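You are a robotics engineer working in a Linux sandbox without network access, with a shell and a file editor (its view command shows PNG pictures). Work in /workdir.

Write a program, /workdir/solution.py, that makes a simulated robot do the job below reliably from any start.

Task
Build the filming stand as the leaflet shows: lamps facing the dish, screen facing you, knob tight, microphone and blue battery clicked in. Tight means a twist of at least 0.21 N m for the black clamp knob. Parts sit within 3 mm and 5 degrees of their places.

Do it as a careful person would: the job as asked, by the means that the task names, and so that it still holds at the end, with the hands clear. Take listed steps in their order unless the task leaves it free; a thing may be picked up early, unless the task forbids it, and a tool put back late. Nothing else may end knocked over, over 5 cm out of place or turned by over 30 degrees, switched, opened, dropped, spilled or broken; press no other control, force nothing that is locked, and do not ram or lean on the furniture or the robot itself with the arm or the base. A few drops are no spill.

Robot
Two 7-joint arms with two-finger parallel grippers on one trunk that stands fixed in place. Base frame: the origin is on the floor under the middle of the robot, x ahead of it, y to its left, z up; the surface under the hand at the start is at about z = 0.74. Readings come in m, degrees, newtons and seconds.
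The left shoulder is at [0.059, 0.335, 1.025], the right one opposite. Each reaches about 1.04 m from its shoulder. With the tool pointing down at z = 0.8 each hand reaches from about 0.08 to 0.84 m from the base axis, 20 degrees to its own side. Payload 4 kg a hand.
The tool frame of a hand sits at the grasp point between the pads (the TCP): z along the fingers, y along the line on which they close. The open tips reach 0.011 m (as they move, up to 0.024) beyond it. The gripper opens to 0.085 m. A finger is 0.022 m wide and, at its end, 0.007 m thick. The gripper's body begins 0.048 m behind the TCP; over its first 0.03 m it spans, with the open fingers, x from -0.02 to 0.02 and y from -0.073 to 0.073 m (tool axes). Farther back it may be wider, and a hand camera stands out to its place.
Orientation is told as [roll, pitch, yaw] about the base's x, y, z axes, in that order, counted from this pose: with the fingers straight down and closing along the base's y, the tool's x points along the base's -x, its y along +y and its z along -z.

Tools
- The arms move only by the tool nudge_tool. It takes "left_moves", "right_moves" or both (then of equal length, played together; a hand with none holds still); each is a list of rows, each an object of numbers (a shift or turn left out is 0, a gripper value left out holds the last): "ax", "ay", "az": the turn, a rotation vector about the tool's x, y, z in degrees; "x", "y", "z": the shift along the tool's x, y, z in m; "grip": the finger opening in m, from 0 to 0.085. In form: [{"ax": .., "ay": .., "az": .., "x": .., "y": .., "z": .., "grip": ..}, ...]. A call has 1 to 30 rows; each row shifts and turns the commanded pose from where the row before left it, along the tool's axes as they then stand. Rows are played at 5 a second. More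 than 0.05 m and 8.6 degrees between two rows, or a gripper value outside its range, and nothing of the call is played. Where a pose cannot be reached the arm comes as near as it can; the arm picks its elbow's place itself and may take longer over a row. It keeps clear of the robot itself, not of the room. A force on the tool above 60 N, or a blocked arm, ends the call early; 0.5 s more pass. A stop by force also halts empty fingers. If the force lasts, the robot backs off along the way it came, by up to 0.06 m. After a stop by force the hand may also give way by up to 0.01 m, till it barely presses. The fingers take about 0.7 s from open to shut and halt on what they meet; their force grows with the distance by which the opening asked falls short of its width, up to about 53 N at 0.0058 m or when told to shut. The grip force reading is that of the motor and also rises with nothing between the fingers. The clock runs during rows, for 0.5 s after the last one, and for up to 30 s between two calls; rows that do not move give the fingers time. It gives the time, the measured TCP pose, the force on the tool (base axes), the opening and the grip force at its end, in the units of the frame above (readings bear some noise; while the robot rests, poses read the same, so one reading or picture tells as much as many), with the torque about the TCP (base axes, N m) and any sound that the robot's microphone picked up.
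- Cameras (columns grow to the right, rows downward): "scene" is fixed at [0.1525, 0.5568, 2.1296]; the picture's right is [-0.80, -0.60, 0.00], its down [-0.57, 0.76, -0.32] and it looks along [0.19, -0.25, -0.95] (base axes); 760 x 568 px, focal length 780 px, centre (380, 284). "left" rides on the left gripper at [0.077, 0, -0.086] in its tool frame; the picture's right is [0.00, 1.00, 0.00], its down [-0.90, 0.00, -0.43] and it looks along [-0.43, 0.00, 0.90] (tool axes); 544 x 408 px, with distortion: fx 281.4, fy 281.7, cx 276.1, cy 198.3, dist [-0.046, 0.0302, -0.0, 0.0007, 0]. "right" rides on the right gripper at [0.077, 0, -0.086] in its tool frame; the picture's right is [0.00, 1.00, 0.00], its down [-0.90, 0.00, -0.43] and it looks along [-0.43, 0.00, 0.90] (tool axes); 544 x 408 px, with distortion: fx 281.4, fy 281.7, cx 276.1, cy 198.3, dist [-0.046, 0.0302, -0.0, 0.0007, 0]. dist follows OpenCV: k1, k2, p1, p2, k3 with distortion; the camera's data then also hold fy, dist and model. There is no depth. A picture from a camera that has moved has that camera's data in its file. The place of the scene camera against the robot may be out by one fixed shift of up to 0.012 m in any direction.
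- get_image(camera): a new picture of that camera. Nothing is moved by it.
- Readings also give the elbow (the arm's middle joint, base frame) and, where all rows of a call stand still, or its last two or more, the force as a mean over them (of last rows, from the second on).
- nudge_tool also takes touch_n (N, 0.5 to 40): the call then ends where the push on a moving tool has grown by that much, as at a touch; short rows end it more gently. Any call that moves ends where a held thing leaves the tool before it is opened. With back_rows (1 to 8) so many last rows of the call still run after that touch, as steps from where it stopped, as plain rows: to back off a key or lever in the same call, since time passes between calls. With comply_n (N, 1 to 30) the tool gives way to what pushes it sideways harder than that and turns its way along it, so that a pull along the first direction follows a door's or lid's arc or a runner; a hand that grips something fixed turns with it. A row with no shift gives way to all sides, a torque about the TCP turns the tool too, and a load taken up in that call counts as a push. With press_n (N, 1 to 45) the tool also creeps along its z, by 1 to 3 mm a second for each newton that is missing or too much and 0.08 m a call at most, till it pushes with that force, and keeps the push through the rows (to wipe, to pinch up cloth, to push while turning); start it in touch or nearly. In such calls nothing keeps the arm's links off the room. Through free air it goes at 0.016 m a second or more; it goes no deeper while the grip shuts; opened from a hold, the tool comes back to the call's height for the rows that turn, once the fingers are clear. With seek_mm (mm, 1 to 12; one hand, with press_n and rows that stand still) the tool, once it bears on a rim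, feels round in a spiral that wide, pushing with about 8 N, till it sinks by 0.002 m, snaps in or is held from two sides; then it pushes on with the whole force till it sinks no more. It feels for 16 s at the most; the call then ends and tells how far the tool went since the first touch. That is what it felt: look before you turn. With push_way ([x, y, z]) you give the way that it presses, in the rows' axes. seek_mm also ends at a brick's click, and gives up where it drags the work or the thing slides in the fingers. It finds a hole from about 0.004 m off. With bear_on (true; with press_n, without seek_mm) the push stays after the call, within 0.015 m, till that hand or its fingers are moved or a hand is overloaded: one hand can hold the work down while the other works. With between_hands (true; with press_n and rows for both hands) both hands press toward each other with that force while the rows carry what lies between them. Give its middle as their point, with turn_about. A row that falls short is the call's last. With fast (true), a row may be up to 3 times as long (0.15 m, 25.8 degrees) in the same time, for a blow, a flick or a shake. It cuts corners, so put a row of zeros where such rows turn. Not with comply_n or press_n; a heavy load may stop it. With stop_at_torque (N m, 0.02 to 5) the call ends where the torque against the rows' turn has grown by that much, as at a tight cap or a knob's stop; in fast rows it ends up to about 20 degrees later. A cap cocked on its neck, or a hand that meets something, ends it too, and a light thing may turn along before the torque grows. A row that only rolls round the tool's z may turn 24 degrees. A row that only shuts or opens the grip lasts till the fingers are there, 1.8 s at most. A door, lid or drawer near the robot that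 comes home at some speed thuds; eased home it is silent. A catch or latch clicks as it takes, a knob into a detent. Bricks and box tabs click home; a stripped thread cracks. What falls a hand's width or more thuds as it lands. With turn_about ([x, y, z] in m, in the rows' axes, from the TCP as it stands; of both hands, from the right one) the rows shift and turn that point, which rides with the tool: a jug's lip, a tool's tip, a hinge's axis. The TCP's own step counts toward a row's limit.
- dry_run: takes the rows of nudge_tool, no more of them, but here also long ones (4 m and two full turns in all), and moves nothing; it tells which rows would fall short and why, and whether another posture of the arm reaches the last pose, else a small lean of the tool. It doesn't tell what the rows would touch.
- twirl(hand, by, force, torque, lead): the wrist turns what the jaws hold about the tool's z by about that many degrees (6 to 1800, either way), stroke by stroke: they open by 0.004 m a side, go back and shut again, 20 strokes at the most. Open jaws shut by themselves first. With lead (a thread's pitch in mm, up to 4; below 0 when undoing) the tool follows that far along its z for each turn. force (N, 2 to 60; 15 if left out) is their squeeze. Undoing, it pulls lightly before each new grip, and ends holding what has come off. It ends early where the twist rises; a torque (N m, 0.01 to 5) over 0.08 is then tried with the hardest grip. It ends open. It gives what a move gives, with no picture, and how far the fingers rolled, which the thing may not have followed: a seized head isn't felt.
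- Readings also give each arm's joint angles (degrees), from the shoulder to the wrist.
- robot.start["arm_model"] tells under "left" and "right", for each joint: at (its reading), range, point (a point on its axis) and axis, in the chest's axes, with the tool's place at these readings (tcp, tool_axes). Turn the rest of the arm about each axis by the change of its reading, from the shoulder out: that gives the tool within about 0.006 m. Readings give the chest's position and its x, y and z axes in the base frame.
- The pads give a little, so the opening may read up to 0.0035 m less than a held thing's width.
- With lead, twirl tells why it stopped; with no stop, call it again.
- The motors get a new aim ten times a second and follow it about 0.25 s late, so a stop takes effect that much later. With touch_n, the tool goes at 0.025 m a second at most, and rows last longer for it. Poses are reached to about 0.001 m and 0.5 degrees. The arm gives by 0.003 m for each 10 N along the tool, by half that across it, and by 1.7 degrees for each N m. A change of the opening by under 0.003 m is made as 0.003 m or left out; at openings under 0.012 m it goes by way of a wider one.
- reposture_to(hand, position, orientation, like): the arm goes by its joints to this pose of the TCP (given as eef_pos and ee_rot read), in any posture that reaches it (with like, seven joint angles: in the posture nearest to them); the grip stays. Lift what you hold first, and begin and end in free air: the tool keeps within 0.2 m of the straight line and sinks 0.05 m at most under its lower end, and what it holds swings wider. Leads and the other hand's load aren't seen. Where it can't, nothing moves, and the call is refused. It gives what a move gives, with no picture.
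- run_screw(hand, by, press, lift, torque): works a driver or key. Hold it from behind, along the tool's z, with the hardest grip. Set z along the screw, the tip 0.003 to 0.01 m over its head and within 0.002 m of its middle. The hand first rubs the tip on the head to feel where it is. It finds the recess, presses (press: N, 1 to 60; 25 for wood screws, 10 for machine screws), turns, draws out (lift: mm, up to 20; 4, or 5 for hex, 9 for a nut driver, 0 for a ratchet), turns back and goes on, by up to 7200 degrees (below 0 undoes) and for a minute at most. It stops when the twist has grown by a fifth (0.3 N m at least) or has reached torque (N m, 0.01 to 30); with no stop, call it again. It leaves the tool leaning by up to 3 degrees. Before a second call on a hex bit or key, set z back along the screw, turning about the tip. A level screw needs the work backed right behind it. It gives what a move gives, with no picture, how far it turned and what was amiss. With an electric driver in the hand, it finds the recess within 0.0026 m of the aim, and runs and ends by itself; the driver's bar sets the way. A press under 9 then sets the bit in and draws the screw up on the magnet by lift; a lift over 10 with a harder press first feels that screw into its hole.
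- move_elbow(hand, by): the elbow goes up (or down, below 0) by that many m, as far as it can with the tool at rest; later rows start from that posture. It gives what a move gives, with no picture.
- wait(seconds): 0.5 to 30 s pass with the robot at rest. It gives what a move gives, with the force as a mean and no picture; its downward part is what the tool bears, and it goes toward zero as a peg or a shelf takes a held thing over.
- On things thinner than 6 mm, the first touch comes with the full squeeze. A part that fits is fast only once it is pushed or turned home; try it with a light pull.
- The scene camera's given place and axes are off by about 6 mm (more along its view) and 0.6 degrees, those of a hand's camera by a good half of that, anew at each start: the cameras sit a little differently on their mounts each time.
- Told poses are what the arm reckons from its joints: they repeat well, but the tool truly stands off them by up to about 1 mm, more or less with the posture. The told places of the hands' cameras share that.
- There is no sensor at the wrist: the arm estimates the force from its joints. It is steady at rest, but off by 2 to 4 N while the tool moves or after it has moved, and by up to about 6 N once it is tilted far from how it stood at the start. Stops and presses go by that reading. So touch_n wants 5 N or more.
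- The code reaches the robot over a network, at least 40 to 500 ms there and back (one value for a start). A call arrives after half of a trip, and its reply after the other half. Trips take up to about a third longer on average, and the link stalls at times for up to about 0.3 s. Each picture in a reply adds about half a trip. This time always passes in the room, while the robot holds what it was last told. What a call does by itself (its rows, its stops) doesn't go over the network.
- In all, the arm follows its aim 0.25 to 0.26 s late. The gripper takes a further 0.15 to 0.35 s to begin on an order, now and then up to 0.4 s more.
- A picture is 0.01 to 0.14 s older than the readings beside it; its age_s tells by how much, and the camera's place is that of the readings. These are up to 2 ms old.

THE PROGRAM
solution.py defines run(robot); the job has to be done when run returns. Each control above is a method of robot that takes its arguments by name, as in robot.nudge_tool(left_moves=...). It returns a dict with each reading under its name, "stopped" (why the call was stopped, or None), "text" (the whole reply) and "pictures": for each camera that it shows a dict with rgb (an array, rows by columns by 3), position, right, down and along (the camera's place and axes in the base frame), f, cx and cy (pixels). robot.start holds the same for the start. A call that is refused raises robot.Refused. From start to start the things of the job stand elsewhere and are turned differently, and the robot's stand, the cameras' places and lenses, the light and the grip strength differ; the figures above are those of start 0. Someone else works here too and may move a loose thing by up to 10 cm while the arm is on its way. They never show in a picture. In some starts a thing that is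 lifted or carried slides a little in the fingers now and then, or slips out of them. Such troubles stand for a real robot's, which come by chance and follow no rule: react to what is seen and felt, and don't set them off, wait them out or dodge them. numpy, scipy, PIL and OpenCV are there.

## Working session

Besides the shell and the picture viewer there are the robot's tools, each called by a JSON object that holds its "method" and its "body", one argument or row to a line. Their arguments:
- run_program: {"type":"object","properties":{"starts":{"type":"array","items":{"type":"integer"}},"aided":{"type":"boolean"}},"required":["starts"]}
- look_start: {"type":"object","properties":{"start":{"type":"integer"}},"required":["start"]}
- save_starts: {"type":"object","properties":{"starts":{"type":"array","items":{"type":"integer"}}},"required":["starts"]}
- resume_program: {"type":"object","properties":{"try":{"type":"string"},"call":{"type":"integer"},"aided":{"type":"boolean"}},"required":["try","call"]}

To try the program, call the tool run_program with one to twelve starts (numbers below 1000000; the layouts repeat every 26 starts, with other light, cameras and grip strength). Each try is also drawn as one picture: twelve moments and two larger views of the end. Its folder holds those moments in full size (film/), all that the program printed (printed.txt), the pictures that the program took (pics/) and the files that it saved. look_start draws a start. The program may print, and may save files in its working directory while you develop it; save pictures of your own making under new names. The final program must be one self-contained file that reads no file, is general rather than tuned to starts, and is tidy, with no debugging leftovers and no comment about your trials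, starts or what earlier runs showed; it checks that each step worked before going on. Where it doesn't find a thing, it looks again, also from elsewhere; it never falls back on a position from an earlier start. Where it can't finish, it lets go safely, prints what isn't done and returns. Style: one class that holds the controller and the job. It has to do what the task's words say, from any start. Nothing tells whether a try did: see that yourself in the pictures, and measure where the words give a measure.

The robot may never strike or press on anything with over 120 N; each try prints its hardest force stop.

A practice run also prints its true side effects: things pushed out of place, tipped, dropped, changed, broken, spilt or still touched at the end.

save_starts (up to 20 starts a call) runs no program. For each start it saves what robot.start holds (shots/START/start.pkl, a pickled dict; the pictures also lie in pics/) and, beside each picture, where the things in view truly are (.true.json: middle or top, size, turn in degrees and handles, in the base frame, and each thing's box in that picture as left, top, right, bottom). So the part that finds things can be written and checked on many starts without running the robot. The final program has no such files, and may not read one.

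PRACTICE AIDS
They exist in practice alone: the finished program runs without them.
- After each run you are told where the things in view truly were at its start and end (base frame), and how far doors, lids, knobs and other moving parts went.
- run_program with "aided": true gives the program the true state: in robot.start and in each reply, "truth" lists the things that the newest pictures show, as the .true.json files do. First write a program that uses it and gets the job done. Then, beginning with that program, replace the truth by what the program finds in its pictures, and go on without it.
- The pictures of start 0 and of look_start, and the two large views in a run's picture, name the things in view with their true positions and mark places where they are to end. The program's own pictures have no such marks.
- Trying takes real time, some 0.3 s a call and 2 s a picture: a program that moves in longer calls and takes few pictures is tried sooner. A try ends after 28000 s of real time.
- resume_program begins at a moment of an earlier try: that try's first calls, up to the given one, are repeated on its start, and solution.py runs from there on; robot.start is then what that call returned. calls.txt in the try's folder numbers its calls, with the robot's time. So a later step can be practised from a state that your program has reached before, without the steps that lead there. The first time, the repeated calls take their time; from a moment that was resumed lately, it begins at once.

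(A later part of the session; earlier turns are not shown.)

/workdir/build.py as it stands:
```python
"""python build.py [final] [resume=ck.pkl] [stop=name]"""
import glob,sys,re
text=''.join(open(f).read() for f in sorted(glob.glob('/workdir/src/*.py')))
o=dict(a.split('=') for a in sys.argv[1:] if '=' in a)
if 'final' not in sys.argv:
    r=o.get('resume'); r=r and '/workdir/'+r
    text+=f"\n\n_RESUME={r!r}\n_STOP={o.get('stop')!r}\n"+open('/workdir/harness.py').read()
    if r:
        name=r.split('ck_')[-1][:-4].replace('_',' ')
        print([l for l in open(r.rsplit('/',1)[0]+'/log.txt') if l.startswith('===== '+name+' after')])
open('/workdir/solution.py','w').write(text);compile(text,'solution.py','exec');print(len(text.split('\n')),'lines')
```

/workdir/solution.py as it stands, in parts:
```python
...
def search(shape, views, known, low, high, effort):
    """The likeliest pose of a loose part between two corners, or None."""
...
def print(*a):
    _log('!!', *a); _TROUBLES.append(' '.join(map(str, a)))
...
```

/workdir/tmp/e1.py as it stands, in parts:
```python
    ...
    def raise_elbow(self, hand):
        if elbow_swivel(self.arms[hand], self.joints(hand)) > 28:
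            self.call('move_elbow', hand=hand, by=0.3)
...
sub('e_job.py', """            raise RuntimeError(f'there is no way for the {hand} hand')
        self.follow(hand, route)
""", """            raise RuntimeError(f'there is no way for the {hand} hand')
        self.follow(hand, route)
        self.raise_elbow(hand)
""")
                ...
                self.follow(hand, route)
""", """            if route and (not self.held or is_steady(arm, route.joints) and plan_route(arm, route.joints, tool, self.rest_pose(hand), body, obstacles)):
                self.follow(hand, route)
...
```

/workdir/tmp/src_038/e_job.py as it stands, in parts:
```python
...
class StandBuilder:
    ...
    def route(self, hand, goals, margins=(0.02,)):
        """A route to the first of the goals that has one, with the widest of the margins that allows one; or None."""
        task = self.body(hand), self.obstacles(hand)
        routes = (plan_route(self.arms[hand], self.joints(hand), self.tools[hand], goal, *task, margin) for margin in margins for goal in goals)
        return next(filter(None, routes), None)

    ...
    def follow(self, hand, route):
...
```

```bash
cd /workdir/tmp && python - <<'E'
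s=open('e1.py').read()
s=s.replace("is_steady(arm, route.joints) and ","").replace("""                self.follow(hand, route)
                self.raise_elbow(hand)
""","""                self.follow(hand, route)
                if not self.held:  # else the arm keeps the posture for which its way back is known
                    self.raise_elbow(hand)
""")
open('e1.py','w').write(s)
E
python e1.py && cd .. && sed -n 1,424p src/a_geometry.py
```

```text
"""Builds the filming stand of the leaflet with two arms and their hand cameras.

Every part has a small solid model.  The models are fitted to the edges and colours in the
pictures, grasps are planned against them, and each part is looked at again before it is
taken, while it is held and after it has been put in its place.
"""
import functools
import itertools
from types import SimpleNamespace as Record

import cv2
import numpy as np
from scipy.spatial.transform import Rotation

MM = 0.001
TABLE = 0.74
EX, EY, EZ = np.eye(3)


# ---------------------------------------------------------------------------------------------
# Poses are 4 x 4 matrices in metres; angles are in degrees unless a name says otherwise.
# ---------------------------------------------------------------------------------------------

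def unit(v):
    v = np.asarray(v, float)
    return v / np.maximum(np.linalg.norm(v, axis=-1, keepdims=True), 1e-12)


def turn(axis, degrees):
    """Rotation matrix (or matrices) about an axis."""
    cross = np.cross(np.eye(3), unit(axis)[..., None, :])
    angle = np.radians(np.asarray(degrees, float))[..., None, None]
    return np.eye(3) + np.sin(angle) * cross + (1 - np.cos(angle)) * cross @ cross


def pose(rotation=np.eye(3), position=(0, 0, 0)):
    rotation, position = np.asarray(rotation, float), np.asarray(position, float)
    out = np.zeros(np.broadcast_shapes(rotation.shape[:-2], position.shape[:-1]) + (4, 4))
    out[..., :3, :3], out[..., :3, 3], out[..., 3, 3] = rotation, position, 1
    return out


def at(x=0, y=0, z=0, yaw=0):
    """A pose given in millimetres."""
    return pose(turn(EZ, yaw), np.array([x, y, z]) * MM)


def inverse(t):
    r = np.swapaxes(t[..., :3, :3], -1, -2)
    return pose(r, -(r @ t[..., :3, 3:])[..., 0])


def apply(t, points):
    return np.asarray(points) @ np.swapaxes(t[..., :3, :3], -1, -2) + (t[:3, 3] if t.ndim == 2 else t[..., None, :3, 3])


def shifted(t, by):
    return pose(t[..., :3, :3], t[..., :3, 3] + by)


def twisted(t, change, about):
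    """t after a turn about a point and a shift; change = rotation vector (radians) and shift."""
    r = Rotation.from_rotvec(change[:3]).as_matrix()
    return pose(r, about - r @ about + change[3:]) @ t


def rotation_vector(r):
    return Rotation.from_matrix(r).as_rotvec()


def angle_of(r):
    return np.degrees(np.arccos(np.clip((np.trace(r[..., :3, :3], axis1=-2, axis2=-1) - 1) / 2, -1, 1)))


def angle_between(a, b):
    return np.degrees(np.arccos(np.clip(np.sum(unit(a) * unit(b), -1), -1, 1)))


def swing(a, b):
    """The shortest rotation that takes direction a to direction b."""
    axis = np.cross(a, b)
    if np.linalg.norm(axis) < 1e-9:
        axis = np.cross(a, np.eye(3)[np.argmin(np.abs(a))])
    return turn(axis, angle_between(a, b))


def heading(v):
    return np.degrees(np.arctan2(v[1], v[0]))


def cheapest(costs, most=None):
    """The places of the finite costs, from the lowest up."""
    return np.argsort(costs)[:np.isfinite(costs).sum()][:most]


def wrapped(degrees):
    return (degrees + 180) % 360 - 180


# ---------------------------------------------------------------------------------------------
# Solid models: blocks less pockets, turned profiles and painted patches, given in millimetres.
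# ---------------------------------------------------------------------------------------------

RIDGE, GROOVE, SMOOTH, PAINTED = range(4)
ANY_HUE = (0, 360)
PAINTS = {  # ranges of hue, saturation and value
    'black': (ANY_HUE, (0, 0.16), (0, 76)), 'charcoal': (ANY_HUE, (0, 0.12), (0, 98)),
    'slate': (ANY_HUE, (0, 0.08), (50, 112)),
    'graphite': (ANY_HUE, (0, 0.11), (62, 135)), 'grey': (ANY_HUE, (0, 0.07), (118, 195)),
    'steel': (ANY_HUE, (0, 0.26), (70, 256)), 'white': (ANY_HUE, (0, 0.18), (152, 256)),
    'beige': ((31, 46), (0.17, 0.3), (150, 240)), 'cream': ((32, 56), (0.14, 0.5), (110, 256)),
    'red': ((-10, 8), (0.5, 1), (50, 256)), 'orange': ((13, 26), (0.6, 1), (90, 256)),
    'yellow': ((43, 58), (0.5, 1), (110, 256)), 'lime': ((70, 100), (0.3, 1), (90, 256)),
    'green': ((85, 160), (0.13, 0.55), (60, 230)), 'blue': ((205, 230), (0.38, 1), (85, 256)),
    'wood': ((20, 34), (0.3, 0.55), (70, 220)), 'navy': ((198, 240), (0.12, 0.8), (40, 180)),
}


def paint_table(hues, saturations, values):
    """For every tone, how well it goes with a paint (0 to 1)."""
    def inside(x, ends, soft):
        return np.exp(-0.5 * (np.maximum(np.abs(x - np.mean(ends)) - np.ptp(ends) / 2, 0) / soft) ** 2)

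    hue, saturation, value = (np.indices((64, 32, 32)).reshape(3, -1) + 0.5) * [[360 / 64], [1 / 32], [8]]
    hue = np.mean(hues) + wrapped(hue - np.mean(hues))
    return inside(hue, hues, 4) * inside(saturation, saturations, 0.035) * inside(value, values, np.where(value > values[1], 0.15, 0.09) * value + 2)


PAINT_TABLES = np.array([paint_table(*ranges) for ranges in PAINTS.values()], np.float32)


def block(width, depth, bottom, top, x=0, y=0):
    return np.array([[x - width / 2, y - depth / 2, bottom], [x + width / 2, y + depth / 2, top]], float)


def filled_cells(blocks, pockets):
    """Cuts space at every face and tells which cells are solid."""
    every = np.array(list(blocks) + list(pockets))
    cuts = [np.unique(every[:, :, a].round(6)) for a in range(3)]
    middles = np.stack(np.meshgrid(*[(c[1:] + c[:-1]) / 2 for c in cuts], indexing='ij'), -1)
    solid = np.zeros(middles.shape[:3], bool)
    for boxes, value in ((blocks, True), (pockets, False)):
        for low, high in boxes:
            solid[((middles > low) & (middles < high)).all(-1)] = value
    return cuts, solid


def cell_edges(cuts, solid):
    """Straight edges as (start, end, normal, other normal, kind)."""
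    edges = []
    for a in range(3):
        b, c = (a + 1) % 3, (a + 2) % 3
        s = np.pad(solid, 1).transpose(b, c, a).astype(int)
        code = s[:-1, :-1] + 2 * s[1:, :-1] + 4 * s[:-1, 1:] + 8 * s[1:, 1:]
        for quadrant, kind in itertools.product(range(4), (RIDGE, GROOVE)):
            change = np.diff((code == (1 << quadrant if kind == RIDGE else 15 - (1 << quadrant))).astype(int))
            side = -1 if kind == RIDGE else 1
            normals = side * (2 * (quadrant & 1) - 1) * np.eye(3)[b], side * ((quadrant & 2) - 1) * np.eye(3)[c]
            for (i, j, first), (_, _, last) in zip(np.argwhere(change > 0), np.argwhere(change < 0)):
                ends = np.zeros((2, 3))
                ends[:, b], ends[:, c], ends[:, a] = cuts[b][i], cuts[c][j], cuts[a][[first, last]]
                edges.append((*ends, *normals, kind))
    return edges


def merged_cells(cuts, solid):
    """Few boxes that together fill the solid cells."""
    left, boxes = solid.copy(), []
    while left.any():
        low = np.argwhere(left.transpose(2, 0, 1))[0][[1, 2, 0]]
        high = low + 1
        for a in range(3):
            while high[a] < solid.shape[a] and solid[tuple(map(slice, low, high + np.eye(3, dtype=int)[a]))].all():
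                high[a] += 1
        left[tuple(map(slice, low, high))] = False
        boxes.append([[cuts[a][end[a]] for a in range(3)] for end in (low, high)])
    return boxes


def face_points(low, high, step):
    """Points and normals on the six faces of a box."""
    for a, side in itertools.product(range(3), (0, 1)):
        counts = np.maximum(((high - low) / step).round().astype(int), 1)
        ticks = [low[k] + (np.arange(counts[k]) + 0.5) / counts[k] * (high[k] - low[k]) for k in range(3)]
        ticks[a] = np.array([(low, high)[side][a]])
        yield np.stack(np.meshgrid(*ticks), -1).reshape(-1, 3), (2 * side - 1) * np.eye(3)[a]


def lathe(profile, paints=None, x=0, y=0, cores=(), facets=36):
    """A turned body: (radius, height) from its bottom outward and up; cores are solid drums in it."""
    return Record(profile=np.array(profile, float), paints=paints, centre=np.array([x, y, 0.0]),
                  cores=cores, facets=facets)


def lathe_surface(body, paint, step):
    """Edges and painted surface points of a turned body."""
    edges, skin = [], []
    ring = lambda offset: turn(EZ, (np.arange(body.facets + 1) + offset) * 360 / body.facets)
    corner, middle = ring(0), ring(0.5)
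    points = np.c_[body.profile[:, 0], np.zeros(len(body.profile)), body.profile[:, 1]]
    along = unit(np.diff(points, axis=0))
    normals = np.cross(EY, along)
    paints = body.paints or [paint] * len(along)
    for i, normal in enumerate(normals):
        a, b = points[i], points[i + 1]
        rows = max(int(round(np.linalg.norm(b - a) / step)), 1)
        for p in a + (np.arange(rows)[:, None] + 0.5) / rows * (b - a):
            count = max(int(2 * np.pi * p[0] / step), 3)
            around = turn(EZ, np.arange(count) * 360 / count)
            skin.append((around @ p + body.centre, around @ normal, paints[i]))
        for k in range(body.facets):
            if normal[0] > 0.05:
                edges.append((corner[k + 1] @ a + body.centre, corner[k + 1] @ b + body.centre,
                              middle[k] @ normal, middle[k + 1] @ normal, SMOOTH))
            if i:
                bend = angle_between(normals[i - 1], normal)
                hollow = along[i] @ normals[i - 1] > 1e-6
                kind = (GROOVE if hollow else RIDGE) if bend > 38 else PAINTED if paints[i] != paints[i - 1] else SMOOTH
                if kind != SMOOTH or not hollow:
                    wide = a * [1 / np.cos(np.pi / body.facets), 1, 1]
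                    edges.append((corner[k] @ wide + body.centre, corner[k + 1] @ wide + body.centre,
                                  middle[k] @ normals[i - 1], middle[k] @ normal, kind))
    return edges, skin


def patch(centre, across, up, paint, oval=False):
    """A flat painted mark; across and up are its half axes, and it faces along across x up."""
    return Record(centre=np.array(centre, float), across=np.array(across, float), up=np.array(up, float),
                  paint=paint, oval=oval)


def patch_surface(mark, step):
    normal = unit(np.cross(mark.across, mark.up))
    angles = np.radians(np.arange(0, 361, 30) if mark.oval else np.arange(45, 406, 90))
    reach = 1.03 if mark.oval else np.sqrt(2)
    rim = mark.centre + reach * (np.cos(angles)[:, None] * mark.across + np.sin(angles)[:, None] * mark.up)
    counts = [max(int(2 * np.linalg.norm(half) / step), 5) for half in (mark.across, mark.up)]
    u, v = [g.reshape(-1, 1) for g in np.meshgrid(*[(np.arange(n) + 0.5) * 2 / n - 1 for n in counts])]
    points = (mark.centre + u * mark.across + v * mark.up)[(np.hypot(u, v)[:, 0] < 0.9) | (not mark.oval)]
    return [(a, b, normal, normal, PAINTED) for a, b in zip(rim, rim[1:])], [(points, normal, mark.paint)]


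def under_patch(mark, points):
    offset = points - mark.centre
    u, v = offset @ mark.across / (mark.across @ mark.across), offset @ mark.up / (mark.up @ mark.up)
    return (np.abs(offset @ unit(np.cross(mark.across, mark.up))) < 1.5) & (np.maximum(abs(u), abs(v)) < 1.15)


def drum_boxes(radius, bottom, top, x=0, y=0):
    """Four boxes whose union is the octagon round a drum."""
    half = np.array([radius, radius * np.tan(np.pi / 8), (top - bottom) / 2]) * MM
    return [(at(x, y, (top + bottom) / 2, yaw), half) for yaw in (0, 45, 90, 135)]


def box_set(boxes):
    """Boxes as arrays of poses and half sizes."""
    return Record(poses=np.array([b[0] for b in boxes]).reshape(-1, 4, 4),
                  halves=np.array([b[1] for b in boxes]).reshape(-1, 3))


def as_box(ends):
    return at(*np.mean(ends, axis=0)), (np.array(ends[1]) - ends[0]) / 2 * MM


def within(points, boxes):
    inside = np.zeros(len(points), bool)
    for low, high in boxes:
        inside |= ((points > low) & (points < high)).all(1)
    return inside


def lit_sides(middles, normal, other, kind, blocks, rims_above):
    """For each edge the way onto its brighter side, where that is known: a rim outshines its pocket."""
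    lit = np.zeros_like(middles)
    for a, b in ((normal, other), (other, normal)):
        rim = within(middles + 0.3 * (b - a), blocks) & ~within(middles + 0.3 * (a - b), blocks)
        rim |= (a[:, 2] > 0.9) & (middles[:, 2] > rims_above)
        lit[rim & (kind == RIDGE)] = -b[rim & (kind == RIDGE)]
    return lit


def make_shape(paint, blocks=(), pockets=(), lathes=(), patches=(), step=2.5, floor=0, folds=1, reversible=False):
    """A solid model.  Boards have a floor; folds and reversible tell how it can be turned and look the same."""
    edges, skin, solids = [], [], []
    if len(blocks):
        cuts, solid = filled_cells(blocks, pockets)
        edges += cell_edges(cuts, solid)
        solids = merged_cells(cuts, solid)
        for low, high in blocks:
            for points, normal in face_points(low, high, 1.5 * step):
                bare = ~within(points + 0.1 * normal, blocks)
                for mark in patches:
                    bare &= ~under_patch(mark, points)
                hole = within(points - 0.1 * normal, pockets)
                skin.append((points[bare & ~hole], normal, paint))
    for body in lathes:
        more_edges, more_skin = lathe_surface(body, paint, 1.5 * step)
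        edges, skin = edges + more_edges, skin + more_skin
    for mark in patches:
        more_edges, more_skin = patch_surface(mark, 1.5 * step)
        edges, skin = edges + more_edges, skin + more_skin
    skin = [s for s in skin if s[2] and len(s[0])]
    start, end, normal, other, kind = map(np.array, zip(*edges))
    lengths = np.linalg.norm(end - start, axis=1)
    counts = np.maximum((lengths / step).round().astype(int), 1)
    line = np.repeat(np.arange(len(counts)), counts)
    share = np.concatenate([(np.arange(n) + 0.5) / n for n in counts])
    drums = [(*core, *body.centre[:2]) for body in lathes for core in body.cores]
    corners = np.vstack([start, end]) * MM
    middle = (corners.min(0) + corners.max(0)) / 2
    turns = turn(EZ, np.arange(folds) * 360 / folds)
    turns = np.concatenate([turns, turn(EY, 180) @ turns]) if reversible else turns
    paints = np.concatenate([[list(PAINTS).index(s[2])] * len(s[0]) for s in skin])
    tones = PAINT_TABLES[np.unique(paints)].max(0).reshape(-1, 32)
    shaded = np.maximum(tones, tones[:, np.minimum(np.arange(32) * 1.25, 31).astype(int)]).ravel()
    return Record(
        tones=shaded, symmetries=pose(turns, middle - turns @ middle), folds=folds, reversible=reversible, floor=floor * MM,
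        paint=paint, lines=np.stack([start, end], 1) * MM, line=line, share=share,
        points=(start[line] + share[:, None] * (end - start)[line]) * MM, tangents=unit(end - start)[line],
        normals=np.stack([normal, other])[:, line], kinds=kind[line], lengths=(lengths / counts)[line] * MM,
        lit=lit_sides((start + end) / 2, normal, other, kind, blocks, floor + 1 if floor else np.inf)[line],
        skin=np.vstack([s[0] for s in skin]) * MM,
        skin_normals=np.vstack([np.broadcast_to(s[1], s[0].shape) for s in skin]),
        skin_paints=paints, step=step,
        handles=box_set([as_box(b) for b in blocks]), solids=box_set([as_box(b) for b in solids]),
        drums=np.array(drums).reshape(-1, 5) * MM,
        hull=box_set([as_box(b) for b in blocks] + [b for d in drums for b in drum_boxes(*d)]),
        corners=np.unique(corners.round(6), axis=0), middle=middle,
        radius=np.linalg.norm(corners - middle, axis=1).max())


def placed(boxes, t):
    return Record(poses=t @ boxes.poses, halves=boxes.halves)


def some(boxes, which):
    return Record(poses=boxes.poses[which], halves=boxes.halves[which])


def joined(sets):
    sets = list(sets) + [box_set([])]
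    return Record(poses=np.concatenate([s.poses for s in sets]), halves=np.concatenate([s.halves for s in sets]))


def box_entries(boxes, eye, points, slack):
    """For each point, the share of the way from the eye at which the line of sight first enters a box."""
    if not len(boxes.poses) or not len(points):
        return np.full(len(points), np.inf)
    rotations, halves = boxes.poses[:, :3, :3], boxes.halves[..., None] - slack
    origin = np.swapaxes((eye - boxes.poses[:, None, :3, 3]) @ rotations, 1, 2)
    rays = np.swapaxes(rotations, 1, 2) @ (points - eye).T
    rays = np.where(np.abs(rays) < 1e-9, 1e-9, rays)
    spread, centre = np.abs(halves / rays), -origin / rays
    enter, leave = (centre - spread).max(1), (centre + spread).min(1)
    return np.where((enter < leave) & (leave > 0), enter, np.inf).min(0)


def boxes_hold(boxes, points, slack=0):
    """Whether each point lies in one of the boxes."""
    return (np.abs((points - boxes.poses[:, None, :3, 3]) @ boxes.poses[:, :3, :3]) < boxes.halves[:, None] - slack).all(-1).any(0)


def boxes_hide(boxes, eye, points, slack=0.4 * MM):
    """Whether boxes stand between the eye and each point."""
    return box_entries(boxes, eye, points, slack) < 1


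def drums_hide(drums, eye, points, slack=0.4 * MM):
    """Whether upright drums (radius, bottom, top, x, y) stand between the eye and each point."""
    hidden = np.zeros(len(points), bool)
    rays = points - eye
    rise = np.where(np.abs(rays[:, 2]) < 1e-9, 1e-9, rays[:, 2])
    for radius, bottom, top, x, y in drums:
        origin = eye[:2] - (x, y)
        a, b = np.sum(rays[:, :2] ** 2, 1) + 1e-15, rays[:, :2] @ origin
        root = np.sqrt(np.maximum(b * b - a * (origin @ origin - (radius - slack) ** 2), 0))
        low, high = (bottom + slack - eye[2]) / rise, (top - slack - eye[2]) / rise
        enter = np.maximum((-b - root) / a, np.minimum(low, high))
        leave = np.minimum((-b + root) / a, np.maximum(low, high))
        hidden |= (enter < leave) & (enter < 1) & (leave > 0)
    return hidden


def shape_hides(shape, t, eye, points):
    back = inverse(t)
    eye, points = apply(back, eye), apply(back, points)
    return boxes_hide(shape.solids, eye, points) | drums_hide(shape.drums, eye, points)


def box_gaps(moving, frames, fixed, beyond=0.03):
    """Least gap between a set of boxes, put at each of the frames, and a fixed set (below 0: overlap)."""
    frames = np.reshape(frames, (-1, 4, 4))
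    gaps = np.full(len(frames), beyond)
    if not len(fixed.poses) or not len(moving.poses):
        return gaps
    reach, everything = np.linalg.norm(moving.halves, axis=1), fixed
    spans = np.einsum('nij,nj->ni', np.abs(fixed.poses[:, :3, :3]), fixed.halves)
    for first in range(0, len(frames), 100):
        poses = frames[first:first + 100, None] @ moving.poses
        centres, extent = poses[..., :3, 3].reshape(-1, 3), np.tile(reach + beyond, len(poses))[:, None]
        about = ((everything.poses[:, :3, 3] + spans > (centres - extent).min(0))
                 & (everything.poses[:, :3, 3] - spans < (centres + extent).max(0))).all(1)
        if not about.any():
            continue
        fixed = Record(poses=everything.poses[about], halves=everything.halves[about])
        local = (centres[None] - fixed.poses[:, None, :3, 3]) @ fixed.poses[:, :3, :3]
        apart = np.linalg.norm(np.maximum(np.abs(local) - fixed.halves[:, None], 0), axis=-1)
        j, f, i = np.nonzero(apart.reshape(len(apart), len(poses), -1) < reach + beyond)
        offset = local.reshape(len(apart), len(poses), -1, 3)[j, f, i]
        r = np.swapaxes(fixed.poses[j, :3, :3], 1, 2) @ poses[f, i, :3, :3]
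        a, b, size = fixed.halves[j], moving.halves[i], np.abs(r)
        gap = np.maximum((np.abs(offset) - a - np.einsum('nij,nj->ni', size, b)).max(1, initial=-1),
                         (np.abs(np.einsum('nij,ni->nj', r, offset)) - b - np.einsum('nij,ni->nj', size, a)).max(1, initial=-1))
        near = np.nonzero(gap < beyond)[0]
        offset, r, a, b, size, gap = offset[near], r[near], a[near], b[near], size[near], gap[near]
        for p, q in itertools.product(range(3), repeat=2):
            p1, p2, q1, q2 = (p + 1) % 3, (p + 2) % 3, (q + 1) % 3, (q + 2) % 3
            length = np.hypot(r[:, p1, q], r[:, p2, q])
            span = (np.abs(offset[:, p2] * r[:, p1, q] - offset[:, p1] * r[:, p2, q])
                    - a[:, p1] * size[:, p2, q] - a[:, p2] * size[:, p1, q]
                    - b[:, q1] * size[:, p, q2] - b[:, q2] * size[:, p, q1])
            gap = np.where(length > 0.05, np.maximum(gap, span / np.maximum(length, 0.05)), gap)
        np.minimum.at(gaps, first + f[near], gap)
    return gaps
```

```bash
cd /workdir && python build.py final && awk '{l=length($0); if(l>120)a++; if(l>130)b++; if(l>140)c++} END{print a,b,c}' solution.py; python -m pyflakes solution.py 2>&1 | head; python -m black --version 2>&1 | head -1; python - <<'E'
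import ast,re
s=open('/workdir/solution.py').read(); t=ast.parse(s)
for n in ast.walk(t):
    if isinstance(n,ast.FunctionDef) and len(re.findall(r'\b'+n.name+r'\b',s))<2: print('unused',n.name)
for n in t.body:
    if isinstance(n,ast.Assign):
        for x in ast.walk(n.targets[0]):
            if isinstance(x,ast.Name) and len(re.findall(r'\b'+x.id+r'\b',s))<2: print('unused const',x.id)
for n in ast.walk(t):
    if isinstance(n,ast.FunctionDef):
        loads={x.id for x in ast.walk(n) if isinstance(x,ast.Name) and isinstance(x.ctx,ast.Load)}
        stores={x.id for x in ast.walk(n) if isinstance(x,ast.Name) and isinstance(x.ctx,ast.Store)}|{a.arg for a in n.args.args}
        u=stores-loads-{'_','self'}
        if u: print(n.name,u)
kws={k.arg for n in ast.walk(t) if isinstance(n,ast.Call) and getattr(n.func,'id','')=='Record' for k in n.keywords if k.arg}
print([k for k in kws if not re.search(r'\.'+k+r'\b',s)])
print([p for p in re.findall(r"'(\w+)': \(",s[s.index('PAINTS = {'):s.index('def paint_table')]) if s.count(f"'{p}'")<2])
E
python build.py
```

```text
2798 lines
103 39 10
python3.13: No module named pyflakes
python3.13: No module named black
unused __init__
search_leaflet {'known'}
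['share', 'lines', 'line']
[]
2914 lines
```

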